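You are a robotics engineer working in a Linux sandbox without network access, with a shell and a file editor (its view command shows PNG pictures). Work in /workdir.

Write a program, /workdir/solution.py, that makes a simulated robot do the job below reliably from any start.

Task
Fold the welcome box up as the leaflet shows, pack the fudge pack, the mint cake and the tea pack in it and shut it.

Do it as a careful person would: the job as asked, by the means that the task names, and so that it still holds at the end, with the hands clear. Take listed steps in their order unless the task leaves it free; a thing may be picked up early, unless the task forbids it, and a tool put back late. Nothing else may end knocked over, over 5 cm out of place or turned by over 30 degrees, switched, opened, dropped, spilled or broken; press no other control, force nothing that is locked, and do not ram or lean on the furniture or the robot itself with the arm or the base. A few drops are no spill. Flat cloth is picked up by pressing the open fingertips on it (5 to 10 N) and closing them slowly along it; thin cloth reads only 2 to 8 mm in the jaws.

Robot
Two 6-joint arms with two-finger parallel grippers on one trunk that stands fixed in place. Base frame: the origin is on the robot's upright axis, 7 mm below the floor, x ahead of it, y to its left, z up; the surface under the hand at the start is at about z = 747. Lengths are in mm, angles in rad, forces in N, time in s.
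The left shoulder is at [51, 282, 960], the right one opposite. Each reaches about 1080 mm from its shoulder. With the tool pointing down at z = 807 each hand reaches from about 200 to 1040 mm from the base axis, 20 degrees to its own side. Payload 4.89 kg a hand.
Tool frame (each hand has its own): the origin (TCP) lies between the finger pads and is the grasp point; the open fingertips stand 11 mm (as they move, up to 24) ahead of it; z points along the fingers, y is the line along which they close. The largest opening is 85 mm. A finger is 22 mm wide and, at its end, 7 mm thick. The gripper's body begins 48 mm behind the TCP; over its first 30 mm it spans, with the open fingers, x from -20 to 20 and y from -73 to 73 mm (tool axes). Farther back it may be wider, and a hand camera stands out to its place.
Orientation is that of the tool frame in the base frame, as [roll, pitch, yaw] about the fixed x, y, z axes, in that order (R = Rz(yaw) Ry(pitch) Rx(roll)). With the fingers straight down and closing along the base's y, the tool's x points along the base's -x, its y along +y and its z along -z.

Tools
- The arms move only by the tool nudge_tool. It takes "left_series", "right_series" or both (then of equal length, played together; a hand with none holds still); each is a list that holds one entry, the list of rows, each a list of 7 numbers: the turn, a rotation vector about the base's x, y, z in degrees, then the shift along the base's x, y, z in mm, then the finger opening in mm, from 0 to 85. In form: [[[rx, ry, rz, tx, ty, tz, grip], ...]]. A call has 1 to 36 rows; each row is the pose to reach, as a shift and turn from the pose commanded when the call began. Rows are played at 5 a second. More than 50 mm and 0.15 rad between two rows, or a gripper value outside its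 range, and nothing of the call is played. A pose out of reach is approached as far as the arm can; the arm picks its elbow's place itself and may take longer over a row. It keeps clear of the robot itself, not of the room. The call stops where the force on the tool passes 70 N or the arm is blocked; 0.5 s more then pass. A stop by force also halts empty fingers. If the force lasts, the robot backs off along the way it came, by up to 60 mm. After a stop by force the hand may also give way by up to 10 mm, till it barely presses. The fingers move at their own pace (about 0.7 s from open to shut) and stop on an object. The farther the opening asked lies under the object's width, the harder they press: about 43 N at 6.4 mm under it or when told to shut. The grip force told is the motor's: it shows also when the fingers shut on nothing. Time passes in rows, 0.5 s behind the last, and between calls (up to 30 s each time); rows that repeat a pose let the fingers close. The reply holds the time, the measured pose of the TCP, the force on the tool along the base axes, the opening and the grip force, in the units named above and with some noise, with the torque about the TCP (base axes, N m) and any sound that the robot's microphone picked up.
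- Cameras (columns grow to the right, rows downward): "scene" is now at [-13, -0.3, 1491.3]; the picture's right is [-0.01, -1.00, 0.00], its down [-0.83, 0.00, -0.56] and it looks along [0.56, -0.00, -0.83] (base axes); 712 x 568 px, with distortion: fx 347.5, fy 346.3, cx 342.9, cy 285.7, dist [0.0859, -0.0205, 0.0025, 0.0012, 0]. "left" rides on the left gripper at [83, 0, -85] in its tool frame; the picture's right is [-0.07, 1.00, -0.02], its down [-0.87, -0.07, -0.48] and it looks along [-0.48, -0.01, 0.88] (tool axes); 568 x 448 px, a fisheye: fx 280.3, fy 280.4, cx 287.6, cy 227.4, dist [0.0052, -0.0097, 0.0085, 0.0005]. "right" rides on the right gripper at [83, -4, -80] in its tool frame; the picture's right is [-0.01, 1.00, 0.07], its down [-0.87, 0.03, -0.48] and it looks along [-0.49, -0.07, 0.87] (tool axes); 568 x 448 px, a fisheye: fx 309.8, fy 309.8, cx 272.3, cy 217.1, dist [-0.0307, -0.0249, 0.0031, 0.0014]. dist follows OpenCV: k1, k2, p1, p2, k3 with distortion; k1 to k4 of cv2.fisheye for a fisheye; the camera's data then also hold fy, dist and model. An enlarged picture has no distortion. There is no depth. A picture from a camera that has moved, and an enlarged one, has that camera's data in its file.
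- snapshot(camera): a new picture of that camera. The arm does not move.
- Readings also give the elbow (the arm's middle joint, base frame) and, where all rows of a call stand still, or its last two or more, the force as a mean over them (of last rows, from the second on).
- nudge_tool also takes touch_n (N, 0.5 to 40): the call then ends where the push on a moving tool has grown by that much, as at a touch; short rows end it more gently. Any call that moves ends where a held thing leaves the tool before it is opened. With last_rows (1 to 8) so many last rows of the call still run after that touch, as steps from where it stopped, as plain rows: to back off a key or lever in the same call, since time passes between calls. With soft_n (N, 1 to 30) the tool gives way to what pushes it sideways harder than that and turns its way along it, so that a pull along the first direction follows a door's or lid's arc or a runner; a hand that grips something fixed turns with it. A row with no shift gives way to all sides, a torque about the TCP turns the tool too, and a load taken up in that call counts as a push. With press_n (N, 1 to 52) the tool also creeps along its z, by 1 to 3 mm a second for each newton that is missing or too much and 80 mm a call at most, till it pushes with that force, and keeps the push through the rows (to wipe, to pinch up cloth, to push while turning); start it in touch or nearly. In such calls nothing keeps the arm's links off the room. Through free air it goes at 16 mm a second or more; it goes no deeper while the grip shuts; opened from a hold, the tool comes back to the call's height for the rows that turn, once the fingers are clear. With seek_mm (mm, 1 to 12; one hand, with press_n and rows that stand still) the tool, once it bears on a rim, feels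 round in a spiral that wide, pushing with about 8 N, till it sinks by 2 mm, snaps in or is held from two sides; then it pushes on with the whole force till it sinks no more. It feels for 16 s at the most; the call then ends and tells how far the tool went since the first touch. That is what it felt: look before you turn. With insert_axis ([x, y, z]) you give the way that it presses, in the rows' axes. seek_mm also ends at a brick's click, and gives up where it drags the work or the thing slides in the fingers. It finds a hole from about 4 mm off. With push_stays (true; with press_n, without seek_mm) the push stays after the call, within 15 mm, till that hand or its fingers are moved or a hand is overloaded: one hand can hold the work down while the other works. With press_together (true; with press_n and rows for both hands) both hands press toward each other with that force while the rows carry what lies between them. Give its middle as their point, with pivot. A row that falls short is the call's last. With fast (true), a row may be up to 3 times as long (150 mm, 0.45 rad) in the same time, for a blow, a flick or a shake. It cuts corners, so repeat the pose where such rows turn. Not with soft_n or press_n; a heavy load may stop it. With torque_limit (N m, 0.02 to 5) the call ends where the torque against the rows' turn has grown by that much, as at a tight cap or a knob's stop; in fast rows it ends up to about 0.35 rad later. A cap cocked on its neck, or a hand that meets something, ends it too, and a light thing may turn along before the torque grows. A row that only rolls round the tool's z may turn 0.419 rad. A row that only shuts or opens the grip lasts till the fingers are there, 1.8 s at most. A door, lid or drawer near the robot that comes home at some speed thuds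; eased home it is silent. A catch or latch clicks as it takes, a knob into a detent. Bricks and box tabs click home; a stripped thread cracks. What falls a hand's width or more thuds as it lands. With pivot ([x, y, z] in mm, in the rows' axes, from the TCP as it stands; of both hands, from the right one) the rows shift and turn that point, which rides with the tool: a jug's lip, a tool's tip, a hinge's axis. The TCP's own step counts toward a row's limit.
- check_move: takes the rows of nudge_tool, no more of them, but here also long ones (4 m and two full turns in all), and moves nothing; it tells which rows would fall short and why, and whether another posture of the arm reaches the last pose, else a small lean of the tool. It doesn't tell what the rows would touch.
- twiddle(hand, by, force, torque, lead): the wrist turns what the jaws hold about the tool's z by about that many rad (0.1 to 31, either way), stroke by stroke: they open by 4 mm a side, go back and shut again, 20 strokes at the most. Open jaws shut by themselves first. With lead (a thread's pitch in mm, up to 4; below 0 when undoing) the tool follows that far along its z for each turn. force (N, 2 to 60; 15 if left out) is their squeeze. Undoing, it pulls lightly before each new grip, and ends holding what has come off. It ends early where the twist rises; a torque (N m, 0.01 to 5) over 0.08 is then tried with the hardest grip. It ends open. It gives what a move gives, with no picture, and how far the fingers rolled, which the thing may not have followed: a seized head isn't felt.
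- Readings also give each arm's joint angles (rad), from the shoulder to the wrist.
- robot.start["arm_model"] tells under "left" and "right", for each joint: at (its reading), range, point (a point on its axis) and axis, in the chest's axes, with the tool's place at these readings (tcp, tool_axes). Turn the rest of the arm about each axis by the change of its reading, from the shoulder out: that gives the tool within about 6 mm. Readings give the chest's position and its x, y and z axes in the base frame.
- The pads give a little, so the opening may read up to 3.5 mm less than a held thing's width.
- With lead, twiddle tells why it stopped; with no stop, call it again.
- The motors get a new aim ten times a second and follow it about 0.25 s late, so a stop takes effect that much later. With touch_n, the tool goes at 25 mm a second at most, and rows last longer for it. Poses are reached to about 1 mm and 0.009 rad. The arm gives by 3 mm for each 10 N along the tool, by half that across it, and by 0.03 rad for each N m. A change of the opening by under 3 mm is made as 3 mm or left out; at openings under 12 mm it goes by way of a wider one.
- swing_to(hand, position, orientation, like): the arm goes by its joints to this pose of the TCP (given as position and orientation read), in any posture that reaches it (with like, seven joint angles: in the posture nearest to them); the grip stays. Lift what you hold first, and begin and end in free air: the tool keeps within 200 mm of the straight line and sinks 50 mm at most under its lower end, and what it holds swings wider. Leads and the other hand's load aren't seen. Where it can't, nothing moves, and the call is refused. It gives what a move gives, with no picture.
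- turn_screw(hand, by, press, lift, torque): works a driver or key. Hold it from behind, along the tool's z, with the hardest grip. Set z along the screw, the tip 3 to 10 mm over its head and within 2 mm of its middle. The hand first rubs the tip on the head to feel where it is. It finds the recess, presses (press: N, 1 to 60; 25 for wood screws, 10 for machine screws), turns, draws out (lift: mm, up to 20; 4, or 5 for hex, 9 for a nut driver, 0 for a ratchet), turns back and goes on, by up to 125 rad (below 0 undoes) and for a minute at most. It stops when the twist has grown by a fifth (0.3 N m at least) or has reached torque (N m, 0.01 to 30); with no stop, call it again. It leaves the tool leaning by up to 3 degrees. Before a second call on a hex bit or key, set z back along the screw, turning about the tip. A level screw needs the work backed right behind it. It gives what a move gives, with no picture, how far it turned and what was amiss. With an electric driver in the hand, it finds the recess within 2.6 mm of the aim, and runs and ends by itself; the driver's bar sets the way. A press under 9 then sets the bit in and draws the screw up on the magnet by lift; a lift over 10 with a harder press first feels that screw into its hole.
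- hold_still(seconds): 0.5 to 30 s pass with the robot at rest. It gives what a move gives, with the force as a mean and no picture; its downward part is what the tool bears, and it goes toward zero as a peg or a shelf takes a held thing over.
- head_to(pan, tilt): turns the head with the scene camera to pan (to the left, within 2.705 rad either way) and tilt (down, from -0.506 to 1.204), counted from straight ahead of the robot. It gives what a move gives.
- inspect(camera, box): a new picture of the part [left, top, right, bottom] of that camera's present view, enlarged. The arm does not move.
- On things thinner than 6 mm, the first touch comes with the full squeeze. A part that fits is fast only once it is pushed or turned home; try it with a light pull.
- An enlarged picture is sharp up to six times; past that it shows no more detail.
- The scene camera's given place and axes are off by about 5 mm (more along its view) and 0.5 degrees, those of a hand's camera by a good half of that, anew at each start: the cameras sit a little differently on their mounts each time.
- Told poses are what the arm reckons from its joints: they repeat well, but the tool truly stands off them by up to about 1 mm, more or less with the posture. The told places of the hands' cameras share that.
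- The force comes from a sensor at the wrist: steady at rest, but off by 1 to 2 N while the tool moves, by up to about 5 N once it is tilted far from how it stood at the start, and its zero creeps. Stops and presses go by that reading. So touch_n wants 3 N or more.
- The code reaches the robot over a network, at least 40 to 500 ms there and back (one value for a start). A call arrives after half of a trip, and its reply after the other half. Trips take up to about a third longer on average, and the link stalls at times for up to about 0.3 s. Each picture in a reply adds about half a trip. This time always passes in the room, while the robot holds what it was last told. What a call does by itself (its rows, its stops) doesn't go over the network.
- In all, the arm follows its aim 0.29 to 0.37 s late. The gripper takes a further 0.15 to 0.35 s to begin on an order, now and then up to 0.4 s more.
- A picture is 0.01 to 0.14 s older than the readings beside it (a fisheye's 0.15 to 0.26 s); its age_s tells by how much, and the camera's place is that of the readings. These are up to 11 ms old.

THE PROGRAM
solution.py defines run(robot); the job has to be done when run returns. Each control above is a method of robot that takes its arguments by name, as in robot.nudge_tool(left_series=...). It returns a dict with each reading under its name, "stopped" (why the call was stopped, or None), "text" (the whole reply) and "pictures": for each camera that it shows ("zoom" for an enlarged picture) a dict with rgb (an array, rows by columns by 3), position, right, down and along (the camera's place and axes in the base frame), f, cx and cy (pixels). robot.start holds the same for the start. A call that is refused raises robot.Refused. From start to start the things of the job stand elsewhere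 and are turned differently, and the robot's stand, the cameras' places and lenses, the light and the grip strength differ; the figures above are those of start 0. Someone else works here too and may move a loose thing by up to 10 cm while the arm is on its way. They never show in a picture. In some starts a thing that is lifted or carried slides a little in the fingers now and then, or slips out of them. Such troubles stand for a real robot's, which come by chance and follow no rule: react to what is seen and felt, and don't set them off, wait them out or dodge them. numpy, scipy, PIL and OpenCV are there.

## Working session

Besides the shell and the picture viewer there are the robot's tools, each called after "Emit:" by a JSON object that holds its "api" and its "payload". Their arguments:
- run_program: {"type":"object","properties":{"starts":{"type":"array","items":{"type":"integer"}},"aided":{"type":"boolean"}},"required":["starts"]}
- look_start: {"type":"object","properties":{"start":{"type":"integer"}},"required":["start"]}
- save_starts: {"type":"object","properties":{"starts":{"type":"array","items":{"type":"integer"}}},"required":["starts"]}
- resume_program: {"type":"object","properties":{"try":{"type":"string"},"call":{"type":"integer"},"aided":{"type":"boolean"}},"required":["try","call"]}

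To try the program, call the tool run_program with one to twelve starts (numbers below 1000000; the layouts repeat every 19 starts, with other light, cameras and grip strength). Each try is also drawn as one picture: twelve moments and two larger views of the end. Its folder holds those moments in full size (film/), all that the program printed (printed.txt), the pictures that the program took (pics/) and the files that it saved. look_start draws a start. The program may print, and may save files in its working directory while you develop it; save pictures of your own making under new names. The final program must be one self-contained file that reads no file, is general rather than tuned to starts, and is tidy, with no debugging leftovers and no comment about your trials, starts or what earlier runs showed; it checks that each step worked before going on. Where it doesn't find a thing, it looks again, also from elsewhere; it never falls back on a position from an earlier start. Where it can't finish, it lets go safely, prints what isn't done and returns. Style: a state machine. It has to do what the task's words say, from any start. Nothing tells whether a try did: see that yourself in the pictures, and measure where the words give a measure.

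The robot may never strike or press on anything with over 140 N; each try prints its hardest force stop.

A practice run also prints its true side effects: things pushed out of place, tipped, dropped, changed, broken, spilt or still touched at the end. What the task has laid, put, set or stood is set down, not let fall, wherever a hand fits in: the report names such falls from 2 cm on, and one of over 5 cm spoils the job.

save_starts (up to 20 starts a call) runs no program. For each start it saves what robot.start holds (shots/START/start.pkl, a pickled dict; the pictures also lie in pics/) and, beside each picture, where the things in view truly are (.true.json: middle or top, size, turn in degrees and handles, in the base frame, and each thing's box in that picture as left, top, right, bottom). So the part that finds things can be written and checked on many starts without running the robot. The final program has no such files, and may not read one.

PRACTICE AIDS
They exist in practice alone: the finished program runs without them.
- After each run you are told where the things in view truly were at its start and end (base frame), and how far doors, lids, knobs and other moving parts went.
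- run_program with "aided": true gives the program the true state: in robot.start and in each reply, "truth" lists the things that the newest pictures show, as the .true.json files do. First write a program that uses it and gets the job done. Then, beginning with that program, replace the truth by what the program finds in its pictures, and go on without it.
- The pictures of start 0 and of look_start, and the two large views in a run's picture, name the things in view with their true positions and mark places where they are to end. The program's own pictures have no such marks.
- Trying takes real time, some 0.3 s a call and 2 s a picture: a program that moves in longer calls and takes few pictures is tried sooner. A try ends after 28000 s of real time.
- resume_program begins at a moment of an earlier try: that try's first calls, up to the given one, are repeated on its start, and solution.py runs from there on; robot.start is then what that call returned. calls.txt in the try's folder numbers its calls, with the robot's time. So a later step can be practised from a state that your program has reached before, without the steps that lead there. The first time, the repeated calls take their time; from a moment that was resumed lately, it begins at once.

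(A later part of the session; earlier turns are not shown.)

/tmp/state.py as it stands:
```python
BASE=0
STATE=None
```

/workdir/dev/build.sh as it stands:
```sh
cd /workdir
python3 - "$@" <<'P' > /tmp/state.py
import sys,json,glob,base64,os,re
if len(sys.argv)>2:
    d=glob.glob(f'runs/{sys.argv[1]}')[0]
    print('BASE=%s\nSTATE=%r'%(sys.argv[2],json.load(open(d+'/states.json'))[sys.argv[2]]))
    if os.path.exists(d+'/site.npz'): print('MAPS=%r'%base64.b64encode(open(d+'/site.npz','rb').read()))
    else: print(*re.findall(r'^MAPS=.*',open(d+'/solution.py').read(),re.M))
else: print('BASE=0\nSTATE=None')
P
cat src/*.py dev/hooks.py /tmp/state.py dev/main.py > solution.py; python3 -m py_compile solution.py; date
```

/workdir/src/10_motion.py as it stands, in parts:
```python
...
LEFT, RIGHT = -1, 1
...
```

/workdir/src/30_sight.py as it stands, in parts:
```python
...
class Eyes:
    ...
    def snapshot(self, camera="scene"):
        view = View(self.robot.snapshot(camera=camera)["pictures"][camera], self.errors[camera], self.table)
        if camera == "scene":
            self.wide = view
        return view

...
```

```bash
cd /workdir && cat src/10_motion.py; cat dev/grips.py
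```

```text
import itertools
import re
from collections import Counter
from contextlib import contextmanager

import cv2
import numpy as np
from scipy import ndimage, optimize
from scipy.spatial.transform import Rotation

# The box's own frame has u to the right, v from the front wall to the lid and
# w up from the table, with its origin under the middle of the floor.
LEFT, RIGHT = -1, 1
HAND = {LEFT: "left", RIGHT: "right"}
TOOL_DOWN = np.diag([-1.0, 1.0, -1.0])
PAD_HALF_WIDTH = 11.0
MM_PER_N = 0.36

CARD = 3.0
MID = CARD / 2
HALF_U, HALF_V, WALL = 103.0, 64.0, 63.0
EAR_U, WING_U = 100.0, 92.0
SIDE_LENGTH, LID, FLAP = 130.5, 124.5, 57.0
RIM = MID + WALL


class StepFailed(Exception):
    """A step did not come out as it should."""


def vec(*values):
    return np.array(values, float)


def cos(degrees):
    return np.cos(np.radians(degrees))


def sin(degrees):
    return np.sin(np.radians(degrees))


def turn(rotvec_degrees):
    return Rotation.from_rotvec(rotvec_degrees, degrees=True).as_matrix()


def steps(first, last, step):
    """Evenly spaced values from first to last, at most step apart."""
    return np.linspace(first, last, int(np.ceil(abs(last - first) / step)) + 1)


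def tip_reach(gap):
    """How far the fingertips stand ahead of the TCP at this opening."""
    return np.sqrt(57.5 ** 2 - (gap / 2 - 5.5) ** 2) - 33.0


def tool_axes(pose):
    return turn([pose[3], pose[4], 0]) @ turn([0, 0, pose[5]]) @ TOOL_DOWN


def tcp_of(pose):
    return pose[:3] - tool_axes(pose)[:, 2] * tip_reach(pose[6])


def pose_of(tips, axes, gap):
    tilt = Rotation.align_vectors([axes[:, 2]], [[0, 0, -1]])[0]
    spun = tilt.as_matrix().T @ axes @ TOOL_DOWN
    return vec(*tips, *tilt.as_rotvec(degrees=True)[:2], np.degrees(np.arctan2(spun[1, 0], spun[0, 0])), gap)


def rest_pose(side, table):
    return vec(420, -side * 400, table + 300, 0, 0, side * 45, 0)


class Frame:
    """A level frame on the table; with heading 0 its v axis is the base's x."""

    def __init__(self, x, y, z, heading):
        self.origin = vec(x, y, z)
        self.heading = heading
        self.axes = turn([0, 0, heading - 90])

    def to_base(self, points):
        return np.asarray(points, float) @ self.axes.T + self.origin

    def from_base(self, points):
        return (np.asarray(points, float) - self.origin) @ self.axes

    def pose(self, u, v, w, lean=0.0, pitch=0.0, spin=0.0, gap=0.0):
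        """A hand pose: the wrist leans to +u by lean and to -v by pitch.

        With no spin the jaws close along u and the camera is on the -v side.
        """
        tilt = self.axes @ vec(pitch, lean, 0)
        return vec(*self.to_base([u, v, w]), tilt[0], tilt[1], self.heading + spin, gap)

    def swung(self, pose, pivot, rotvec):
        """The pose turned about a pivot; the pivot and the turn are in this frame."""
        rotation, centre = turn(self.axes @ np.asarray(rotvec, float)), self.to_base(pivot)
        return pose_of(centre + rotation @ (pose[:3] - centre), rotation @ tool_axes(pose), pose[6])


class Arms:
    """Moves the hands through poses [fingertips x y z, tilt x y, spin, gap]."""

    def __init__(self, robot):
        self.robot = robot
        self.reply = robot.start
        self.carrying = False
        self.aim = {side: self.measured(side) for side in HAND}

    def read(self, side, what):
        return np.array(self.reply[f"{HAND[side]}_{what}"], float)

    def measured(self, side):
        axes = Rotation.from_euler("xyz", self.read(side, "orientation")).as_matrix()
        gap = float(np.clip(self.read(side, "finger_gap"), 0, 85))
        return pose_of(self.read(side, "position") + axes[:, 2] * tip_reach(gap), axes, gap)

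    def move(self, side, *poses, **options):
        return self.move_both({side: list(poses)}, **options)

    def move_both(self, paths, speed=220.0, **options):
        """Plays the paths together. Returns True if a touch ended them."""
        rows, restarts = self._rows(paths, speed), 0
        while rows:
            batch = rows[:36]
            series = {f"{HAND[side]}_series": [[self._row(side, row[side]) for row in batch]] for side in paths}
            self.reply = self.robot.nudge_tool(**series, **options)
            stopped = self.reply["stopped"] or ("out of reach" in self.reply["text"] and "a pose is out of reach")
            if not stopped:
                self.aim.update(batch[-1])
                rows = rows[36:]
                continue
            touched = "touch_n" in options and "as was asked" in stopped
            unloaded = "left the tool" in stopped and not self.carrying and restarts < 6
            told = re.search(r"row (\d+)", self.reply["text"])
            row = min(int(told.group(1)), len(batch)) if told else len(batch)
            self._take_stop(batch if touched else batch[:row], touched, keep_holding=touched or unloaded)
            if touched:
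                return True
            if not unloaded:
                raise StepFailed(stopped)
            rows, restarts = rows[row - 1:], restarts + 1
        return False

    def _take_stop(self, batch, touched, keep_holding):
        """A stop relaxes both arms; one that was leaning on the work leans again."""
        before = dict(self.aim)
        for side in HAND:
            line = [before[side]] + [row[side] for row in batch if side in row]
            on_line = touched and len(line) > 1
            self.aim[side] = self._nearest(side, line) if on_line else vec(*self.measured(side)[:6], line[-1][6])
        for side in set(HAND) - set(batch[0]):
            if keep_holding and np.linalg.norm((before[side] - self.aim[side])[:3]) > 3:
                self.move(side, before[side], speed=40)

    def shift(self, side, offset, **options):
        return self.move(side, self.shifted(side, offset), **options)

    def shifted(self, side, offset):
        return self.aim[side] + vec(*offset, 0, 0, 0, 0)

    def grip(self, side, gap):
        pose = vec(*self.aim[side][:6], gap)
        self.move(side, *[pose] * 6)
        return float(self.read(side, "finger_gap"))

    def can_reach(self, side, poses):
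        rows = [self._row(side, pose) for pose in poses]
        return "every row is in reach" in self.robot.check_move(**{f"{HAND[side]}_series": [rows]})["text"]

    def wait(self, seconds):
        self.reply = self.robot.hold_still(seconds=seconds)

    def _rows(self, paths, speed):
        rows, here = [], {side: self.aim[side] for side in paths}
        for index in range(max(map(len, paths.values()))):
            there = {side: path[min(index, len(path) - 1)] for side, path in paths.items()}
            count = 1
            for side in paths:
                change = there[side] - here[side]
                angle = np.hypot(np.hypot(*change[3:5]), change[5]) + 0.4 * min(np.hypot(*change[3:5]), abs(change[5]))
                count = max(count, int(np.ceil(max(np.linalg.norm(change[:3]) * 5 / speed, angle / 8.4))))
            for k in range(1, count + 1):
                rows.append({side: here[side] + (there[side] - here[side]) * k / count for side in paths})
            here = there
        return rows

    def _row(self, side, pose):
        start = self.aim[side]
        rotation = Rotation.from_matrix(tool_axes(pose) @ tool_axes(start).T).as_rotvec(degrees=True)
        return [float(x) for x in (*rotation, *(tcp_of(pose) - tcp_of(start)), np.clip(pose[6], 0, 85))]

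    def _nearest(self, side, line):
        """The pose on the commanded line at which the hand has stopped."""
        tips, options = self.measured(side)[:3], []
        for a, b in zip(line, line[1:]):
            way = (b - a)[:3]
            options.append(a + (b - a) * np.clip((tips - a[:3]) @ way / (way @ way + 1e-9), 0, 1))
        return min(options, key=lambda pose: np.linalg.norm(pose[:3] - tips))
import json,glob,re,sys,numpy as np
for d in sorted(glob.glob('/workdir/runs/'+sys.argv[1])):
    S=json.load(open(d+'/states.json')); out=[]; last=0
    for l in open(d+'/printed.txt'):
        m=re.match(r'(\d+) \d+s (take|squeeze) (l|r)\(.*?\) F\(.*?\)(?: g([\d.]+)/(\d+))?',l)
        if m:
            n=int(m[1]); st=S[str(n)]; s='-1' if m[3]=='l' else '1'; aim=st['aim'][s]; T=st['T']
            if aim[6]==S[str(n-1)]['aim'][s][6]: continue
            name=min([k for k in T if k in('fudge pack','mint cake','tea pack')],key=lambda k:np.linalg.norm(np.array(T[k]['centre'][:2])-aim[:2])); w=sorted(T[name]['size'])[1]
            if n>last+1: out.append('| %s%.1f'%(name[0],w))
            out.append('%.1f>%s/%s'%(aim[6]-w,m[4] and round(float(m[4])-w,1),m[5])); last=n
    print(d[-10:],*out)
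```

```bash
cd /workdir && python3 dev/grips.py '064_start*'; python3 dev/grips.py '063_start*'; cat dev/log.sh; cat dev/hooks.py
```

```text
064_start0 | f45.0 0.0>None/None -1.6>None/None -3.1>-1.5/8 | m45.0 0.6>None/None -1.0>None/None -2.6>-1.5/8 | t52.0 -1.8>None/None | t52.0 -3.4>None/None -5.0>-3.6/8
64_start14 | f49.0 1.3>None/None -0.3>None/None -1.9>None/None | f49.0 -3.5>None/None -5.1>-4.6/2 -6.4>-5.4/5 -7.3>-5.8/10 | t53.0 -1.2>None/None -2.8>-1.0/8 | f49.0 -3.7>None/None -5.3>None/None -6.9>-5.4/8 | m42.0 -0.5>None/None -2.1>None/None | m42.0 -3.7>None/None -5.3>-5.1/22 | m42.0 -6.6>-4.8/9 | t53.0 -1.8>-0.6/4 -2.8>-1.0/10
064_start2 | t52.0 -1.4>-0.5/2 -2.7>-0.5/7 | f49.0 0.3>None/None -1.3>None/None -2.9>-0.9/6 -3.7>-0.9/6 | m48.0 1.0>None/None -0.6>None/None -2.2>-0.4/3 -3.4>-0.7/6 -4.2>-0.7/8 | t52.0 0.1>None/None -1.5>None/None | t52.0 -0.2>None/None -1.8>-0.5/4 -2.9>-0.5/4 -3.8>-0.5/7
064_start4 | f49.0 1.1>None/None -0.5>-0.1/3 -1.7>-0.1/4 -2.7>-0.7/9 | m42.0 0.6>None/None -1.0>None/None -2.6>-1.2/7 | t55.0 1.4>None/None -0.2>-0.1/2 -1.5>-0.7/3 -2.7>-1.0/9
064_start5 | f45.0 0.9>None/None -0.7>None/None -2.3>-0.6/5 -3.1>-0.9/8 | m43.0 0.4>None/None -1.2>None/None -2.8>-1.3/5 -3.6>-1.3/7 | t54.0 -1.5>-0.3/2 -2.8>-0.9/7
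064_start7 | f45.0 1.5>None/None -0.1>None/None -1.7>-0.2/4 -2.6>-0.5/10 | m42.0 -0.1>None/None -1.7>None/None | m42.0 -3.3>None/None -4.8>-3.6/5 -5.6>-3.6/8 | m42.0 -2.6>None/None -4.2>None/None | m42.0 -5.8>None/None -7.3>-5.5/8 | t53.0 2.8>None/None 1.2>None/None -0.4>None/None -2.0>-1.0/11
063_start1 | t56.0 -1.0>None/None -2.4>-0.4/5 -3.2>-0.4/5 -4.1>-0.4/6 -4.9>-0.4/8 | f47.0 0.6>None/None -1.0>None/None -2.6>-0.7/4 -3.5>-0.7/5 -4.3>-1.0/8 | m49.0 -0.4>None/None -2.0>None/None -3.6>-0.9/4 -4.5>-1.4/6 -5.3>-1.4/8 | t56.0 -1.6>-0.1/3 -2.8>-0.1/4 -3.8>-0.4/5 -4.6>-0.4/8
63_start10 | m47.0 0.9>None/None -0.7>None/None -2.3>-1.1/6 | t53.0 0.3>None/None -1.3>None/None -2.9>-0.5/5 -3.7>-1.1/9 | f46.0 -0.4>None/None -1.8>None/None | f46.0 -3.4>None/None -4.9>-3.1/7 | m47.0 0.0>None/None -1.6>-0.5/4 | m47.0 -2.5>-0.5/5 -3.3>-1.1/8 | t53.0 -1.2>None/None -2.8>-1.1/7
63_start12 | m44.0 0.6>None/None -1.0>-0.4/6 -1.8>-0.4/5 -2.6>-0.8/8 | f46.0 1.7>None/None 0.1>0.1/3 -1.1>0.1/4 -2.1>-0.5/7 | f46.0 1.8>None/None 0.2>None/None -1.4>None/None | f46.0 -3.0>-1.5/6 -3.8>-1.5/6 -4.6>-2.1/10 | m44.0 0.8>None/None -0.8>None/None -2.3>-0.8/8 | t49.0 -1.2>-0.6/2 -2.5>-0.6/6 | t49.0 -4.1>-0.9/11
63_start14 | f49.0 1.1>None/None -0.5>-0.2/4 -1.6>-0.2/4 -2.6>-1.0/10 | t53.0 -0.2>None/None -1.8>1.5/2 | t53.0 -3.4>-3.4/2 -4.7>-3.4/4 -5.8>-3.8/10
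63_start17 | t48.0 0.7>None/None -0.9>None/None | t48.0 -2.5>None/None | t48.0 -4.1>-2.4/4 -5.2>-2.8/6 -6.0>-2.8/9 | f50.0 0.8>None/None -0.8>-0.4/4 -1.8>-0.4/4 -2.9>-0.9/8 | m44.0 1.1>None/None -0.5>-0.5/2 -1.8>-0.5/3 -3.1>-1.2/7 | t48.0 -1.6>None/None -3.2>None/None -4.8>-2.8/7
063_start3 | f48.0 0.1>None/None -1.5>-0.5/3 -2.7>-0.7/6 | m43.0 -0.9>None/None -2.5>-1.4/2 -3.8>-1.9/5 -4.6>-2.3/8 | t55.0 -1.5>None/None -3.0>-0.7/5 -3.8>-1.1/8
063_start6 | t51.0 1.5>None/None -0.1>None/None -1.7>0.1/9 | f47.0 1.6>None/None 0.0>None/None -1.6>None/None | f47.0 -3.1>5.8/2 | f47.0 -4.6>-3.1/8 | m46.0 0.6>None/None -1.0>-0.4/5 -1.9>None/None | m46.0 -3.5>None/None -5.1>-3.5/6 | t51.0 0.8>None/None -0.8>0.1/6 -1.6>None/None | t51.0 -3.0>None/None | t51.0 -4.2>-2.5/10
063_start8 | m46.0 0.4>None/None -1.2>None/None -2.8>-1.1/7 | f45.0 -0.0>None/None -1.6>-1.1/3 | f45.0 -2.9>-1.3/5 -3.8>-1.8/10 | f45.0 -0.9>None/None -2.5>None/None -4.1>-1.8/11 | m46.0 0.6>None/None -1.0>None/None -2.6>-1.1/7 | t55.0 -0.5>None/None -2.1>None/None | t55.0 -3.0>-0.9/9
# log.sh run from to
awk -v a=$2 -v b=$3 '{n=($1=="#")?$2+0:$1+0; if(n>0)m=n; if(m>=a&&m<=b)print}' /workdir/runs/$1/printed.txt | sed 's/ *$//; s/stops so far: [0-9]*, the hardest at [0-9]* N//' | grep -v -E 'insp *$|snap *$|^$' | cut -c1-${4:-200}


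# ---------------- dev hooks
import sys,json,pickle,time,base64,zlib
np.set_printoptions(precision=1,suppress=True,linewidth=200)
SH={'welcome box ':'','left ':'L','right ':'R',' wall':'','front':'F','back':'B',' ear':'e','lid wing':'wing','tuck ':''}
def short(n):
    n=n.replace('wall top','rim')
    for a,b in SH.items(): n=n.replace(a,b)
    return n
class Spy:
    def __init__(s,robot):
        s._r=robot; s.start=robot.start; s.Refused=robot.Refused; s.n=BASE; s.job=None; s.T={}; s.A={}; s.shown={}; s.take(robot.start); s.states={}; s.pics=[]; s.state=''
    def keep(s):
        j=s.job; fr=lambda f:[*map(float,f.origin),float(f.heading)]
        s.states[s.n]=dict(aim={k:v.tolist() for k,v in j.arms.aim.items()},box=j.box and fr(j.box.frame),folds=j.box and {k:float(v) for k,v in j.box.folds.items()},errors={k:v.tolist() for k,v in j.eyes.errors.items()},state=s.state,widths={k:float(v) for k,v in j.widths.items()},carrying=j.arms.carrying,site=j.site and [j.site.lead,fr(j.site.flat),fr(j.site.erect)],A=dict(s.A),T={k:v for k,v in s.T.items() if 'now' not in v})
    def take(s,r):
        out=[]
        if r.get('truth'): s.fresh=[short(o['name']) for o in r['truth']]
        for o in r.get('truth') or []:
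            n=o['name']; s.T[n]=o
            if 'now' in o:
                n=short(n); s.A[n]=o['now']
                if abs(o['now']-s.shown.get(n,0))>1.5: s.shown[n]=o['now']; out.append(f"{n}={o['now']:.0f}")
            elif n in('welcome box',*PACKS):
                t=np.array([*o['centre'],o['yaw']+90*(n[0]=='w'),o['tilt']])
                if n in s.shown and np.abs(t-s.shown[n]).max()>2: out.append(n[0]+'@%d,%d,%d,%d,t%d'%tuple(t))
                if n not in s.shown or np.abs(t-s.shown[n]).max()>2: s.shown[n]=t
        return ' '.join(sorted(out))
    def __getattr__(s,name):
        f=getattr(s._r,name)
        def call(**kw):
            s.keep(); r=f(**kw); s.n+=1; fr=sys._getframe(1)
            while fr.f_back and not isinstance(fr.f_locals.get('self'),(Job,Folding,Packing)): fr=fr.f_back
            t=''; b=s.job.box and s.job.box.frame
            if name in('nudge_tool','hold_still') and b is not None:
                old=s.job.arms.reply; s.job.arms.reply=r
                for side,h in HAND.items():
                    if h+'_series' in kw:
                        t+=' %s(%.0f,%.0f,%.1f) F(%.0f,%.0f,%.0f)'%(h[0],*b.from_base(s.job.arms.measured(side)[:3]),*(np.array(r[h+'_force'])@b.axes))+(' g%.1f/%.0f'%(r[h+'_finger_gap'],r[h+'_grip_force']) if r[h+'_finger_gap']>.5 and r[h+'_grip_force']>2 else '')
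                s.job.arms.reply=old
            extra=[l[:170] for l in r['text'].split('\n') if not re.match(r'(clock|left_|right_|chest|head|taken|(left|right) joints|[\d.]+ times)',l) and 'as was asked' not in l and l]
            if not(name=='check_move' and 'every row' in r['text']): print(f"{s.n} {r.get('clock',0):.0f}s {fr.f_code.co_name}{'' if name=='nudge_tool' else ' '+name[:4]}{t}",s.take(r),*extra)
            if name in('snapshot','inspect'): s.pics.append((s.n,fr.f_code.co_name,kw['camera'] if name=='snapshot' else 'zoom',r['pictures']['zoom' if name=='inspect' else kw['camera']]))
            return r
        return call
def report(j,what):
    s=j.robot; t=s.T.get('welcome box'); b=j.box
    if not t: print('#',s.n,what,b.frame.origin,'%.1f'%b.frame.heading,'a%.2f'%j.view.agreement(b) if j.view else '',*['%s%.0f'%(short(k),v) for k,v in b.folds.items() if k in('front','back','lid','flap')]); return
    e=b.frame.from_base(t['centre'])-(0,0,1.5)
    print('#',s.n,what,'err(%.1f,%.1f,%.1f) %.1f'%(*e,wrapped(t['yaw']+90-b.frame.heading)),'a%.2f'%j.view.agreement(b) if j.view else '',*['%s%.0f/%.0f'%(short(k),v,s.A.get(short(k),0)) for k,v in b.folds.items() if (k in('back','lid','flap') or 'outer' in k or 'inner' in k) and abs(v-s.A.get(short(k),0))>1.5])
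def wrap(j):
    look,sf=j.look,j.standing_fold
    def l(*a,**k):
        t=time.process_time()
        try: look(*a,**k)
        except StepFailed:
            if not ORACLE: raise
            print('# LOOK FAILED')
        report(j,'%s %.1fs'%(j.robot.state,time.process_time()-t))
        if ORACLE:
            A=j.robot.A; t=j.robot.T.get('welcome box'); f=j.box.frame
            if np.abs(f.from_base(t['centre'])[:2]).max()>3: f=Frame(*t['centre'][:2],f.origin[2],wrapped(t['yaw']+90))
            j.box=Box(f,{n:A[short(n)] if short(n) in j.robot.fresh else v for n,v in j.box.folds.items()})
        return j.box.folds
    def s(name):
        r=sf(name); print('#   ',short(name),'%.0f/%.0f'%(r,j.robot.A.get(short(name),0))); return j.robot.A.get(short(name),r) if ORACLE else r
    j.look,j.standing_fold=l,s
    def fp(view,name,box,g=find_packed):
        r=g(view,name,box); t=j.robot.T.get(name)
        if r is not None: print('#   ',name[0],r,t and box.frame.from_base(t['centre']))
        return r
    j.fill_box.__func__.__globals__['find_packed']=fp
    def lo(p,g=Packing.locate):
        off=g(p); k=p.pack; t=j.robot.T.get(k.name); print('#    seen %s %.0fx%.0f off %.1f'%(k.name[0],k.length,k.width,off),t and k.frame.from_base(t['centre'])); return off
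    def of(p,frame,lift=0.,g=Packing.offset_from):
        off=g(p,frame,lift); t=j.robot.T.get(p.pack.name); print('#    print %.1f'%off,t and (frame.from_base(t['centre'])-(0,0,lift+t['size'][2]/2)),t and t['tilt']); return off
    Packing.locate,Packing.offset_from=lo,of
    for n in Job.STATES:
        def f(n=n,g=getattr(j,n)):
            j.robot.state=n
            if n==STOP: raise KeyboardInterrupt
            r=g()
            if n=='find_blank': report(j,n); print('#',*j.eyes.errors.values())
            if n=='choose_site': print('# site',j.site.lead,j.site.flat.origin,j.site.flat.heading,j.site.erect.origin,j.site.erect.heading); np.savez_compressed('site.npz',*[a.astype('int16') for a in(j.site.margins,j.site.table.insets,j.site.table.clearances,j.site.table.bareness)])
            return r
        setattr(j,n,f)
STOP=None; ORACLE=False
def run(robot):
    try:
        spy=Spy(robot); job=Job(spy); spy.job=job; wrap(job)
        if STATE:
            job.arms.aim={int(k):np.array(v) for k,v in STATE['aim'].items()}; job.arms.carrying=STATE['carrying']; spy.A.update(STATE['A']); spy.shown.update(STATE['A']); spy.T=STATE['T']|spy.T
            job.box=Box(Frame(*STATE['box']),STATE['folds']); job.eyes.errors={k:np.array(v) for k,v in STATE['errors'].items()}; job.widths=STATE.get('widths',job.widths)
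            if STATE['site']:
                S=job.site=Site.__new__(Site); S.lead=STATE['site'][0]; S.flat,S.erect=[Frame(*f) for f in STATE['site'][1:]]; S.table=job.eyes.table=Table.__new__(Table); S.table.height=S.flat.origin[2]
                import io; S.margins,S.table.insets,S.table.clearances,S.table.bareness=[a.astype('float32') for a in np.load(io.BytesIO(base64.b64decode(MAPS))).values()]
            job.eyes.snapshot()
        main(job)
    except KeyboardInterrupt: pass
    except Exception:
        import traceback; print(traceback.format_exc())
    spy.keep(); json.dump(spy.states,open('states.json','w')); pickle.dump([(n,w,c,{**p,'rgb':cv2.imencode('.png',np.asarray(p['rgb']))[1]}) for n,w,c,p in spy.pics],open('views.pkl','wb'))
    print(' '*3000)
```

```bash
cd /workdir && cat src/60_job.py
```

```text
USUAL_TABLE_HEIGHT, HEAD_TILT = 745.0, 0.92
PACKED_U = 85.0
LID_CREASES = ("lid", "flap", "left wing", "right wing")


def options(crease, folds):
    return [{crease: fold} for fold in folds]


class Job:
    """The state machine.

    Each state looks at the work. If its step is done it names the next state;
    if not, it does the step and is entered again, so that the result is checked.
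    """

    # state: (what it is for, how often it may act)
    STATES = {
        "find_blank": ("finding the box blank", 3),
        "choose_site": ("finding the packs", 3),
        "clear_site": ("moving the packs out of the way", 8),
        "place_blank": ("laying the blank straight", 6),
        "raise_front": ("folding the front wall up", 4),
        "raise_back": ("folding the back wall up", 4),
        "place_box": ("bringing the box within reach", 3),
        "fold_ears": ("folding the ears in", 5),
        "square_walls": ("setting the walls upright", 3),
        "roll_sides": ("rolling the side walls over", 6),
        "fill_box": ("packing the fudge pack, the mint cake and the tea pack", 14),
        "crease_flap": ("folding the tuck flap", 3),
        "shut_lid": ("shutting the lid", 4),
    }

    def __init__(self, robot):
        self.robot = robot
        self.arms = Arms(robot)
        self.eyes = Eyes(robot)
        self.box = self.site = self.view = self.view_taken_after = None
        self.in_doubt, self.tries = False, Counter()
        self.widths = {name: size[1] for name, (size, _, _) in PACKS.items()}

    def run(self, state="find_blank"):
        while state != "done":
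            self.acts_left = self.STATES[state][1]
            following = None
            while following is None:
                try:
                    following = getattr(self, state)()
                except (StepFailed, self.robot.Refused) as trouble:
                    print(f"Trouble with {self.STATES[state][0]}: {trouble}")
                    self.let_go()
                if following is None and self.acts_left == 0:
                    names = list(self.STATES)
                    print("Not done:", "; ".join(self.STATES[name][0] for name in names[names.index(state):]))
                    return
                self.acts_left -= 1
            state = following
        print("The box is folded, packed and shut.")

    @property
    def hands(self):
        return Folding(self.arms, self.box.frame, self.confirm_place)

    def let_go(self):
        """Opens jaws that have shut on card and takes the hands away."""
        arms = self.arms
        arms.carrying = False
        try:
            for side in HAND:
                gap = arms.read(side, "finger_gap")
                if gap > 1.5 and arms.read(side, "grip_force") > 4:
                    arms.grip(side, gap + 18)
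            if self.box is not None:
                self.hands.withdraw(130)
        except (StepFailed, self.robot.Refused) as trouble:
            print(f"Trouble with taking the hands away: {trouble}")

    def may_act(self):
        if self.acts_left == 0:
            raise StepFailed("it still is not right")

    def look(self, *choices, creases=()):
        """Finds the box again, picks the best fit from each list of folds and measures the creases."""
        def chosen(view, box, tolerance):
            for options in choices:
                box = max(map(box.folded, options), key=lambda box: view.agreement(box, tolerance))
            return box

        def identified(box):
            box = self.view.search(chosen(self.view, box, 7), 12, 3, 4)
            return self.view.fit(chosen(self.view, self.view.fit(box), 4), creases)

        def variants(box):
            return [box] + [box.folded(folds) for options in choices for folds in options]

        if self.view_taken_after is not self.arms.reply:
            self.view, self.view_taken_after = self.eyes.close_up(variants(self.box)), self.arms.reply
        box = identified(self.box)
        if self.view.agreement(box) < 0.8:
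            wide = self.eyes.snapshot()
            box = wide.search(chosen(wide, wide.search(box, 150, 45, 10), 10), 20, 6, 4)
            self.view = self.eyes.close_up(variants(box))
            box = identified(box)
        if self.view.agreement(box) < 0.7:
            raise StepFailed("the box does not look as it should")
        self.box = box
        return box.folds

    def confirm_place(self):
        """Glances past the arms at the box. A doubt is raised once; the closer look that follows settles it."""
        view = self.eyes.snapshot()
        here, raised_before = view.agreement(self.box, 8), self.in_doubt
        self.in_doubt = here < 0.62 and view.agreement(view.search(self.box, 112, 24, 8), 8) > here + 0.15
        if self.in_doubt and not raised_before:
            raise StepFailed("the box seems to have been moved")

    def standing_fold(self, name):
        """How far the front wall or an ear is folded; 0 unless it is seen to stand."""
        fold = self.view.cut_edge(self.box, name)
        if fold is not None:
            self.box = self.box.folded({name: fold})
        return fold or 0.0

    def glances(self):
        """Pictures of the table: straight ahead first, then to both sides."""
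        yield self.eyes.snapshot()
        for pan in (0.35, -0.35):
            self.robot.head_to(pan=pan, tilt=HEAD_TILT)
            view = self.eyes.snapshot()
            self.robot.head_to(pan=0.0, tilt=HEAD_TILT)
            self.eyes.snapshot()
            yield view

    def find_packs(self, names):
        grid, packs = Grid((190, -680), (1100, 680), 2.5), {}
        for view in self.glances():
            for name in names:
                packs[name] = packs.get(name) or find_pack(view, name, grid, self.box)
            if all(packs.values()):
                return list(packs.values())
        raise StepFailed("cannot see the " + " or the ".join(name for name in names if not packs[name]))

    def find_blank(self):
        arms, eyes = self.arms, self.eyes
        arms.move_both({side: [vec(*arms.aim[side][:2], USUAL_TABLE_HEIGHT + 310, *arms.aim[side][3:]),
                               rest_pose(side, USUAL_TABLE_HEIGHT)] for side in HAND})
        self.robot.head_to(pan=0.0, tilt=HEAD_TILT)
        for view in self.glances():
            blank = view.search(Box(Frame(540, 0, USUAL_TABLE_HEIGHT, 0)), 340, 180, 14)
            blank = view.fit(view.search(blank, 16, 6, 5))
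            if view.agreement(blank, 9) > 0.7:
                break
        else:
            raise StepFailed("cannot see the blank")
        over, views, heights = Frame(*blank.frame.origin, 0), [], []
        for side in HAND:
            for way in (-side, side):
                arms.move(side, over.pose(way * 60, 30, 160, spin=way * 80))
                views.append((HAND[side], eyes.snapshot(HAND[side])))
            arms.move(side, over.pose(0, 0, 40, spin=side * 60))
            if not arms.shift(side, (0, 0, -80), touch_n=4):
                raise StepFailed("cannot feel the table")
            heights.append(arms.measured(side)[2] - CARD)
            arms.move(side, over.pose(0, 0, 80, spin=side * 60), rest_pose(side, heights[-1]))
        view = eyes.snapshot()
        blank = view.fit(view.search(blank.moved(0, 0, 0, np.mean(heights) - USUAL_TABLE_HEIGHT), 24, 3, 6))
        views.append(("scene", eyes.close_up([blank])))
        self.box = eyes.calibrate(views, blank)
        if min(view.agreement(self.box) for _, view in views) < 0.55:
            raise StepFailed("the blank was moved")
        return "choose_site"

    def choose_site(self):
        packs = self.find_packs(PACKS)
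        self.eyes.table = Table(self.eyes.wide, self.box, packs)
        self.site = Site(self.eyes.table, self.box.frame, packs)
        return "clear_site"

    def clear_site(self):
        packs = self.find_packs(PACKS)
        in_the_way = [pack for pack in packs if self.site.is_in_the_way(pack) and self.tries[f"{pack.name} aside"] < 2]
        if not in_the_way:
            return "place_blank"
        self.may_act()
        self.put_aside(max(in_the_way, key=lambda pack: np.linalg.norm(pack.frame.origin - self.site.erect.origin)), packs)

    def put_aside(self, pack, packs):
        side = self.site.hand_for(pack)
        spot = self.site.place_aside(pack, side, [other for other in packs if other is not pack])
        Packing(self.arms, self.eyes, self.box, side, pack).put_aside(spot)
        self.tries[f"{pack.name} aside"] += 1
        self.hands.withdraw()

    def is_at(self, goal, within):
        corners = [(-236, 0, 0), (236, 0, 0), (0, 308, 0)]
        return np.linalg.norm(self.box.frame.to_base(corners) - goal.to_base(corners), axis=1).max() < within

    def place_blank(self):
        self.look()
        frame = self.box.frame
        if self.is_at(self.site.flat, 9 if self.acts_left > 3 else 20):
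            return "raise_front"
        self.may_act()
        track = [step for step in self.site.track(frame, self.site.flat) if abs(step.heading - frame.heading) < 75]
        self.hands.slide(track, 100, -(frame.heading + track[-1].heading) / 2)
        self.box = Box(Frame(*track[-1].origin, wrapped(track[-1].heading)))

    def raise_front(self):
        outcomes = [{"front": fold, "left front ear": ears, "right front ear": ears}
                    for fold, ears in ((0, 0), (10, 0), (20, 0), (32, 0), (45, 0), (60, 0), (85, -14))]
        fold = self.look(outcomes, creases=("front",))["front"]
        if fold > 25 and self.standing_fold("front") > 80:
            self.box = self.box.folded({"left front ear": -14, "right front ear": -14})
            return "raise_back"
        self.may_act()
        hands = self.hands
        hands.hold_for_front_wall()
        if fold < 11:
            hands.pry_front_wall()
        else:
            hands.bear_down(LEFT, 36)
        hands.stand_front_wall()
        hands.withdraw()

    def raise_back(self):
        low = [{"back": back, "lid": lid} for back, lid in ((0, 0), (0, 12), (8, 12), (15, 12), (22, 12), (30, 12), (45, 12), (60, 12))]
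        high = [{"back": back, "lid": lean - back, "left back ear": -12, "right back ear": -12} for back in (78, 88, 98) for lean in range(68, 118, 4)]
        folds = self.look(low + high, creases=("back", "left back ear", "right back ear", *LID_CREASES))
        if folds["back"] > 78:
            return "place_box"
        self.may_act()
        hands, lead = self.hands, self.site.lead
        if folds["back"] < 12:
            hands.pry_lid(lead)
            hands.lift_back_wall(lead)
        hands.stand_back_wall(lead)

    def place_box(self):
        self.look(creases=("back", *LID_CREASES))
        if self.is_at(self.site.erect, 13 if self.acts_left > 1 else 25):
            return "fold_ears"
        self.may_act()
        self.hands.slide([self.site.erect], 205, 0)
        self.box = Box(self.site.erect, self.box.folds)

    def fold_ears(self):
        ears = [f"{hand} back ear" for hand in HAND.values()]
        folds = self.look(options("back", range(70, 102, 4)), *[options(ear, (-12, 15, 40, 65, 90)) for ear in ears], creases=("back", *LID_CREASES))
        self.standing_fold("front")
        for side, hand in HAND.items():
            seen = {-1: self.standing_fold(f"{hand} front ear"), 1: folds[f"{hand} back ear"]} if self.tries[f"{hand} ears"] else {-1: 0, 1: 0}
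            ends = [end for end, fold in seen.items() if fold < 80]
            if ends:
                self.may_act()
                self.hands.fold_ears(side, ends)
                self.tries[f"{hand} ears"] += 1
                return None
        return "square_walls"

    def square_walls(self):
        back = self.look(options("back", range(70, 102, 4)), creases=("back", *LID_CREASES))["back"]
        front = self.standing_fold("front")
        if min(front, back) > 85.5 or self.acts_left == 0:
            return "roll_sides"
        hands, lead = self.hands, self.site.lead
        hands.hold_floor(-lead, self.box.frame.pose(lead * 225, 20, 60, spin=lead * 90), 22)
        if front < 87:
            hands.square_front_wall(lead)
        if back < 87:
            hands.square_back_wall(lead)
        hands.withdraw()

    def roll_sides(self):
        stages = ((0, 0, 0), (0, 1, 26), (29, 1, 26), (50, 25, 30), (55, 52, 40), (70, 55, 55), (90, 88, 92))
        creases = {side: [f"{hand} {panel}" for panel in ("outer", "rim", "inner")] for side, hand in HAND.items()}
        folds = self.look(*[[dict(zip(names, stage)) for stage in stages] for names in creases.values()], creases=("back", *LID_CREASES))
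        for side in (RIGHT, LEFT):
            outer, _, inner = (folds[name] for name in creases[side])
            if outer > 85:
                continue
            self.may_act()
            hands = self.hands
            hands.hold_floor(-side, self.box.frame.pose(side * 252, 0, 30, spin=side * 90), 33)
            if inner < 12:
                hands.pry_side_wall(side)
            if outer < 15:
                hands.lift_side_wall(side)
            hands.crease_rim(side)
            hands.roll_side_wall(side)
            hands.seat_rim(side)
            hands.withdraw()
            return None
        self.box = self.box.folded({"front": 90, "back": 90} | {name: 90 for name in PANELS if "ear" in name})
        return "fill_box"

    def fill_box(self):
        """Lays the long packs in and slides them to the side walls; the tea goes between them."""
        self.look(creases=LID_CREASES)
        spans = {name: span for name in PACKS if (span := find_packed(self.view, name, self.box)) is not None}
        missing = [name for name in PACKS if name not in spans]
        if not missing:
            return "crease_flap"
        self.may_act()
        row = sorted(spans, key=lambda name: spans[name].mean())
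        gaps = np.concatenate([[-WING_U], *[spans[name] for name in row], [WING_U]]).reshape(-1, 2)
        widest = 1 if len(row) == 2 and gaps[1, 1] > gaps[1, 0] else np.diff(gaps).argmax()
        for index, name in enumerate(row):
            side = LEFT if index < widest else RIGHT
            inner, goal = (side * spans[name]).min(), PACKED_U - self.widths[name]
            if inner < goal - 7 and index - widest in (-1, 0) and self.tries[name] < 2:
                self.tries[name] += 1
                self.hands.push_pack(side, side * max(inner - 18, side * gaps[widest].mean()), side * (goal - 12))
                return None
        self.fetch(self.find_packs(missing), gaps[widest].mean())

    def fetch(self, packs, free_u):
        pack, side = packs[0], self.site.hand_for(packs[0])
        packing = Packing(self.arms, self.eyes, self.box, side, pack)
        if not packing.can_bring_to(packing.gate()):
            self.put_aside(pack, packs)
            return
        u = free_u if pack.name == MIDDLE_PACK else 26 * np.sign(free_u or side)
        packing.put_in_box(np.clip(u, -26, 26), self.confirm_place)
        self.widths[pack.name] = packing.pack.width
        self.hands.withdraw()

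    def crease_flap(self):
        self.look(creases=LID_CREASES)
        self.may_act()
        self.hands.crease_flap(self.site.lead)
        self.box = self.box.folded({"flap": 48})
        self.hands.withdraw()
        return "shut_lid"

    def shut_lid(self):
        outcomes = [{"lid": lid, "flap": flap, "left wing": wing, "right wing": wing} for lid, flap, wing in (
            (-2, 48, 0), (-2, 48, 25), (-2, 48, 50), (10, 48, 55), (10, 48, 80), (20, 48, 55), (20, 48, 80), (32, 48, 55),
            (32, 48, 85), (45, 48, 88), (90, 90, 89))]
        folds = self.look(outcomes, creases=("lid", "left wing", "right wing"))
        lid = self.view.logo_fold(self.box) or folds["lid"]
        tucked = lid > 68 and (self.view.cut_edge(self.box, "front") or 0) > 82
        if tucked and lid > 87:
            return "done"
        self.may_act()
        hands, lead = self.hands, self.site.lead
        if lid < 40:
            hands.fold_wings(lead, {side: folds[f"{hand} wing"] for side, hand in HAND.items()}, max(lid, 0))
        elif not tucked:
            hands.hold_lid(lead)
        if not tucked:
            hands.tuck_flap(-lead)
        hands.press_lid()


def run(robot):
    Job(robot).run()
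```

```bash
cd /workdir && sh dev/log.sh 064_start7 215 275 220
```

```text
# 215 fill_box 0.3s err(-0.6,0.5,1.2) -0.4 a0.99 Rinner92/95
#    f [ 5. 48.] [26.5  0.2 15.7]
216 592s approach l(-104,-10,100.2) F(-1,0,-1) r(-13,2,100.3) F(-1,0,0)
217 595s approach l(-104,-10,81.9) F(-0,-0,-1) r(-13,2,60.3) F(-0,0,0)
219 598s bear_down l(-104,-10,64.9) F(-1,-0,0)
220 599s bear_down l(-104,-10,64.9) F(-1,-2,10)
221 602s push_pack r(-13,1,10.5) F(-1,1,0)
222 605s push_pack r(27,2,10.4) F(-1,0,1) f@584,-85,759,176,t0
223 607s push_pack r(0,2,95.0) F(-1,0,0)
224 611s withdraw l(-411,-194,300.0) F(-0,0,-1) r(387,-144,299.8) F(-0,0,-0)
# 225 fill_box 0.3s err(-0.6,0.5,1.2) -0.3 a0.99 Rinner92/95
#    f [42. 93.] [62.5  0.6 15.7]
229 618s line_up r(292,282,94.3) F(-0,-0,-0)
#    seen m 93x42 off 1.9 [ 1.1 -1.5  9.7]
231 621s line_up r(238,276,32.0) F(-1,0,0)
#    print 0.0 [ 1.1 -1.5  1.2] 0
233 624s take r(238,276,6.2) F(0,0,0)
234 626s squeeze r(238,276,6.4) F(0,0,-1)
235 629s squeeze r(238,276,6.9) F(-0,1,-0)  stopped in row 9 (right hand): the held thing left the tool; the commanded pose is now the measured one
236 631s squeeze r(238,276,6.6) F(0,1,-0)
237 634s squeeze r(238,276,5.9) F(-0,1,-0)
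238 637s squeeze r(238,276,6.1) F(0,1,-0) g38.4/5
239 640s squeeze r(238,276,6.3) F(-0,1,0) g38.4/8
240 642s carry r(275,212,40.7) F(-0,0,0)  stopped in row 6 (right hand): the held thing left the tool; the commanded pose is now the measured one
Trouble with packing the fudge pack, the mint cake and the tea pack: stopped in row 6 (right hand): the held thing left the tool; the commanded pose is now the measured one
241 649s withdraw l(-411,-195,299.9) F(-1,-0,-1) r(387,-143,299.8) F(-1,0,0)
# 242 fill_box 0.3s err(-0.5,0.6,1.2) -0.3 a0.98 Rinner92/95
#    f [42. 93.] [62.6  0.7 15.7]
246 656s line_up r(292,281,94.8) F(-0,0,0)
#    seen m 93x39 off 2.3 [ 0.9 -1.8  9.7]
248 659s line_up r(239,276,32.9) F(-1,0,-0)
#    print 0.0 [ 0.9 -1.8  1.2] 0
250 662s take r(239,276,7.0) F(-0,-0,0)
251 664s squeeze r(239,276,5.8) F(-1,0,0)
252 668s squeeze r(239,276,6.7) F(0,-0,-0)  heard: crack stopped in row 9 (right hand): the held thing left the tool; the commanded pose is now the measured one
253 669s squeeze r(239,276,6.8) F(-0,-1,-0)
254 672s squeeze r(239,276,6.0) F(-1,0,0)
255 675s squeeze r(239,276,6.3) F(-0,-0,0) g36.5/8
256 679s carry r(276,-0,42.2) F(-0,1,0) g36.5/9 m@566,-297,789,-3,t0
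258 684s carry r(-26,2,91.1) F(-1,1,-1) g36.5/8 m@588,3,838,-4,t0
#    print 2.2 [ 0.5 -3.   2.2] 0
260 689s set_down r(-26,2,8.8) F(-0,0,1) g36.5/9 m@589,3,756,-4,t0
261 691s set_down r(-26,2,9.3) F(-1,0,-0)
262 693s set_down r(-26,2,47.0) F(0,0,0)
263 694s put_in_box r(-26,-5,101.9) F(-1,1,0)
264 698s withdraw l(-411,-195,300.0) F(-0,-0,-1) r(388,-142,299.3) F(-0,0,0)
# 265 fill_box 0.3s err(-0.6,0.5,1.2) -0.3 a0.99 Rinner92/95
#    f [42. 94.] [62.5  0.6 15.7]
#    m [-42.  -7.] [-25.6  -0.1  12.7]
266 703s approach l(11,2,100.0) F(-1,-0,-0) r(104,-10,99.8) F(0,0,1)
267 706s approach l(11,2,60.0) F(-1,-1,-0) r(104,-10,82.5) F(-0,0,1)
269 708s bear_down r(104,-10,65.2) F(0,0,2) Rrim=84
270 710s bear_down r(104,-10,65.2) F(0,-3,12)
271 713s push_pack l(11,2,10.4) F(-1,-0,-0)
272 716s push_pack l(-35,2,10.0) F(0,-0,-1) m@593,44,756,-8,t0
273 718s push_pack l(0,1,95.5) F(-0,-1,-2)
274 722s withdraw l(-410,-194,299.9) F(-0,-0,-0) r(388,-143,299.4) F(-1,0,1)
# 275 fill_box 0.3s err(-0.5,0.4,1.2) -0.3 a0.98 Rinner92/95
#    f [42. 94.] [62.6  0.5 15.7]
#    m [-83. -46.] [-66.7   1.1  12.7]
```

```bash
cd /workdir && sh dev/log.sh 064_start14 20 50 200; echo ...; grep -n "squeeze" runs/064_start14/printed.txt | head -40 | cut -c1-150; ls runs/064_start14; tail -5 runs/064_start14/calls.txt | cut -c1-200
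```

```text
# site 1 [ 690.  -160.   731.4] -18.0 [ 690.  -160.   731.4] -18.0
24 53s line_up r(452,152,95.9) F(0,-0,-0)
#    seen f 104x50 off 5.8 [ 0.1 -1.1 11.6]
26 56s line_up r(420,108,31.8) F(-0,0,0)
#    print 0.0 [ 0.1 -1.1  0.6] 0
28 58s take r(420,108,6.3) F(-0,0,1)
29 61s squeeze r(421,108,5.8) F(-0,0,-0)
30 64s squeeze r(421,108,5.8) F(0,0,0)
31 67s squeeze r(421,109,7.8) F(0,0,-0)  heard: crack stopped in row 9 (right hand): the held thing left the tool; the commanded pose is now the measured one
32 68s squeeze r(421,109,5.1) F(0,0,0)
33 71s squeeze r(421,109,4.7) F(0,0,-0)
34 73s squeeze r(421,109,4.6) F(0,0,0) g44.4/2
35 76s squeeze r(421,109,4.6) F(0,-0,0) g43.6/5
36 80s squeeze r(421,109,4.6) F(-0,0,0) g43.2/10
37 82s carry r(524,199,26.9) F(0,0,-1) g43.2/10 f@813,-468,765,-48,t0
38 84s set_down r(524,199,4.7) F(-0,0,1) g43.2/10 f@814,-468,743,-48,t0
39 86s set_down r(523,199,4.2) F(-0,1,1)
40 88s set_down r(524,199,44.4) F(-0,1,-0)
41 92s withdraw l(-287,-305,300.1) F(1,0,-1) r(507,-200,300.9) F(0,0,0)
45 97s line_up r(208,203,95.7) F(0,0,0)
#    seen t 68x49 off 2.7 [ 0.2 -0.1 12.6]
47 100s line_up r(262,185,38.3) F(0,0,0)
#    print 1.0 [ 0.2 -0.1  1.1] 0
49 102s take r(262,185,12.7) F(0,0,0)
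50 105s squeeze r(262,186,11.9) F(0,0,0)
...
32:29 61s squeeze r(421,108,5.8) F(-0,0,-0) 
33:30 64s squeeze r(421,108,5.8) F(0,0,0) 
34:31 67s squeeze r(421,109,7.8) F(0,0,-0)  heard: crack stopped in row 9 (right hand): the held thing left the tool; the commanded pose is now the me
35:32 68s squeeze r(421,109,5.1) F(0,0,0) 
36:33 71s squeeze r(421,109,4.7) F(0,0,-0) 
37:34 73s squeeze r(421,109,4.6) F(0,0,0) g44.4/2 
38:35 76s squeeze r(421,109,4.6) F(0,-0,0) g43.6/5 
39:36 80s squeeze r(421,109,4.6) F(-0,0,0) g43.2/10 
53:50 105s squeeze r(262,186,11.9) F(0,0,0) 
54:51 108s squeeze r(262,186,12.3) F(-0,-0,-0) g52.0/8 
314:280 744s squeeze r(261,210,5.4) F(1,0,-0) 
315:281 746s squeeze r(261,210,5.4) F(0,0,-0) 
316:282 749s squeeze r(261,210,6.1) F(0,0,-0) g43.6/8 
350:311 805s squeeze l(-511,-115,6.4) F(-0,-2,-0) 
351:312 808s squeeze l(-511,-116,7.9) F(-0,-1,0)  heard: crack stopped in row 9 (left hand): the held thing left the tool; the commanded pose is now t
352:313 809s squeeze l(-512,-114,5.6) F(0,-1,0) 
353:314 812s squeeze l(-511,-114,5.5) F(0,-0,0) 
354:315 815s squeeze l(-512,-114,5.4) F(-0,-0,-0) g36.9/22  stopped in row 9 (left hand): the held thing left the tool; the commanded pose is now the 
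355:316 816s squeeze l(-511,-115,6.2) F(0,-1,-0) g37.6/3 
356:317 819s squeeze l(-511,-115,6.1) F(0,-1,0) g37.2/9 
392:346 874s squeeze r(348,7,11.6) F(1,-0,-1) g52.4/4 
393:347 877s squeeze r(347,7,12.4) F(0,0,-0) g52.0/10 
calls.txt
film
film.png
pics
printed.txt
site.npz
solution.py
states.json
views.pkl
394 1007.9 s nudge_tool
395 1014.6 s hold_still
396 1016.1 s nudge_tool
397 1020.2 s nudge_tool
398 1020.5 s inspect
```

```bash
cd /workdir && cp dev/main.py dev/main_job.py && cat > dev/main.py <<'E'
ORACLE=False
def main(j):
    arms=j.arms; r=j.robot._r; side=RIGHT
    gap=arms.aim[side][6]-1.6
    def show(t,x): print(t,'%.2f'%x['clock'],x.get('right_finger_gap'),x.get('right_grip_force'),x.get('right_force'),[l for l in x['text'].split('\n') if 'heard' in l or 'stopped' in l])
    show('start',r.start); print('asked',gap)
    show('n',r.nudge_tool(right_series=[[[0,0,0,0,0,0,gap+3.3]]*3+[[0,0,0,0,0,0,gap]]]))
    for i in range(14): show('s',r.snapshot(camera='right'))
    for i in range(3): show('h',r.hold_still(seconds=0.5))
    for i in range(6): show('n1',r.nudge_tool(right_series=[[[0,0,0,0,0,0,gap]]]))
    for i in range(2): 
        x=r.nudge_tool(right_series=[[[0,0,0,0,0,0,gap]]*9]); show('n9',x)
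    print(x['text'])
E
sh dev/build.sh 064_start14 30
```

```text
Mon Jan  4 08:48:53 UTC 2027
```

Emit:
{"api": "resume_program", "payload": {"try": "064_start14", "call": 30, "aided": true}}

```text
start 14: the program ran to its end; ended at 67 s after 3 calls; force stops 0; side effects: ww fudge broken; picture: runs/065_start14/film.png
truly, at the start (base frame, mm): welcome box middle [685.0, 77.0, 734.0], turned -97.0 degrees; fudge pack middle [737.0, -354.0, 743.0], turned -48.0 degrees; welcome box inside top [689.0, 76.0, 735.0], turned -97.0 degrees; mint cake middle [757.0, 368.0, 740.0], turned -46.0 degrees; tea pack middle [835.0, -207.0, 744.0], turned -119.0 degrees; welcome box left inner wall middle [711.0, 279.0, 734.0], turned to 0.0 degrees (shut 90.0, open 0.0); welcome box left wall top middle [707.0, 245.0, 734.0], turned to 0.0 degrees (shut 90.0, open 0.0); welcome box left outer wall middle [703.0, 211.0, 734.0], turned to 0.0 degrees (shut 90.0, open 0.0); welcome box left front ear middle [608.0, 216.0, 734.0], turned to -0.0 degrees (shut 90.0, open 0.0); welcome box left back ear middle [795.0, 192.0, 734.0], turned to 0.0 degrees (shut 90.0, open 0.0); welcome box left lid wing middle [889.0, 167.0, 734.0], turned to 0.0 degrees (shut 90.0, open 0.0); welcome box front wall middle [591.0, 89.0, 734.0], turned to 0.0 degrees (shut 90.0, open 0.0); welcome box back wall middle [780.0, 65.0, 734.0], turned to -0.0 degrees (shut 90.0, open 0.0); welcome box right inner wall middle [660.0, -126.0, 734.0], turned to 0.0 degrees (shut 90.0, open 0.0); welcome box right wall top middle [664.0, -92.0, 734.0], turned to 0.0 degrees (shut 90.0, open 0.0); welcome box lid middle [873.0, 53.0, 734.0], turned to -0.0 degrees (shut 90.0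, open 0.0)
truly, at the end (base frame, mm): welcome box middle [685.0, 77.0, 734.0], turned -97.0 degrees; fudge pack middle [737.0, -354.0, 743.0], turned -48.0 degrees; welcome box inside top [689.0, 76.0, 735.0], turned -97.0 degrees; mint cake middle [757.0, 368.0, 740.0], turned -46.0 degrees; tea pack middle [835.0, -207.0, 744.0], turned -119.0 degrees; welcome box right inner wall middle [660.0, -126.0, 734.0], turned to -0.0 degrees (shut 90.0, open 0.0); welcome box right wall top middle [664.0, -92.0, 734.0], turned to -0.0 degrees (shut 90.0, open 0.0); welcome box right back ear middle [763.0, -63.0, 734.0], turned to 0.0 degrees (shut 90.0, open 0.0); welcome box right outer wall middle [668.0, -57.0, 734.0], turned to 0.0 degrees (shut 90.0, open 0.0); welcome box right lid wing middle [860.0, -62.0, 734.0], turned to 0.0 degrees (shut 90.0, open 0.0); welcome box right front ear middle [576.0, -39.0, 734.0], turned to 0.0 degrees (shut 90.0, open 0.0); welcome box left front ear middle [608.0, 216.0, 734.0], turned to 0.0 degrees (shut 90.0, open 0.0); welcome box back wall middle [780.0, 65.0, 734.0], turned to -0.0 degrees (shut 90.0, open 0.0); welcome box lid middle [873.0, 53.0, 734.0], turned to 0.0 degrees (shut 90.0, open 0.0)
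truly, parts that move: welcome box left inner wall turns from 90 (shut) to 0 (open) degrees: 0 at the start, 0 to 0 on the way, -0 at the end; welcome box left wall top turns from 90 (shut) to 0 (open) degrees: 0 at the start, 0 to 0 on the way, -0 at the end; welcome box left outer wall turns from 90 (shut) to 0 (open) degrees: 0 at the start, 0 to 0 on the way, 0 at the end; welcome box left front ear turns from 90 (shut) to 0 (open) degrees: -0 at the start, -0 to -0 on the way, 0 at the end; welcome box left back ear turns from 90 (shut) to 0 (open) degrees: 0 at the start, 0 to 0 on the way, 0 at the end; welcome box left lid wing turns from 90 (shut) to 0 (open) degrees: 0 at the start, 0 to 0 on the way, 0 at the end; welcome box front wall turns from 90 (shut) to 0 (open) degrees: 0 at the start, 0 to 0 on the way, 0 at the end; welcome box back wall turns from 90 (shut) to 0 (open) degrees: -0 at the start, -0 to -0 on the way, -0 at the end
```

```bash
cd /workdir && cat runs/065_start14/printed.txt | cut -c1-250 | head -50; cat runs/065_start14/calls.txt | tail -5
```

```text
31 0s _run_module_as_main snap 
start 63.90 50.8 0.1 [0.3, -0.1, 0.1] []
asked 47.083856391906735
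n 66.70 46.0 33.7 [-6.4, 0.5, 16.3] []
Traceback (most recent call last):
  File "solution.py", line 1771, in run
    main(job)
    ~~~~^^^^^
  File "solution.py", line 1787, in main
    for i in range(14): show('s',r.snapshot(camera='right'))
                        ~~~~^^^^^^^^^^^^^^^^^^^^^^^^^^^^^^^^
  File "solution.py", line 1784, in show
    def show(t,x): print(t,'%.2f'%x['clock'],x.get('right_finger_gap'),x.get('right_grip_force'),x.get('right_force'),[l for l in x['text'].split('\n') if 'heard' in l or 'stopped' in l])
                                  ~^^^^^^^^^
KeyError: 'clock'

                                                                                                                                                                                                                                                          
29 61.2 s nudge_tool
30 63.9 s nudge_tool
31 64.2 s snapshot
32 66.7 s nudge_tool
33 66.9 s snapshot
```

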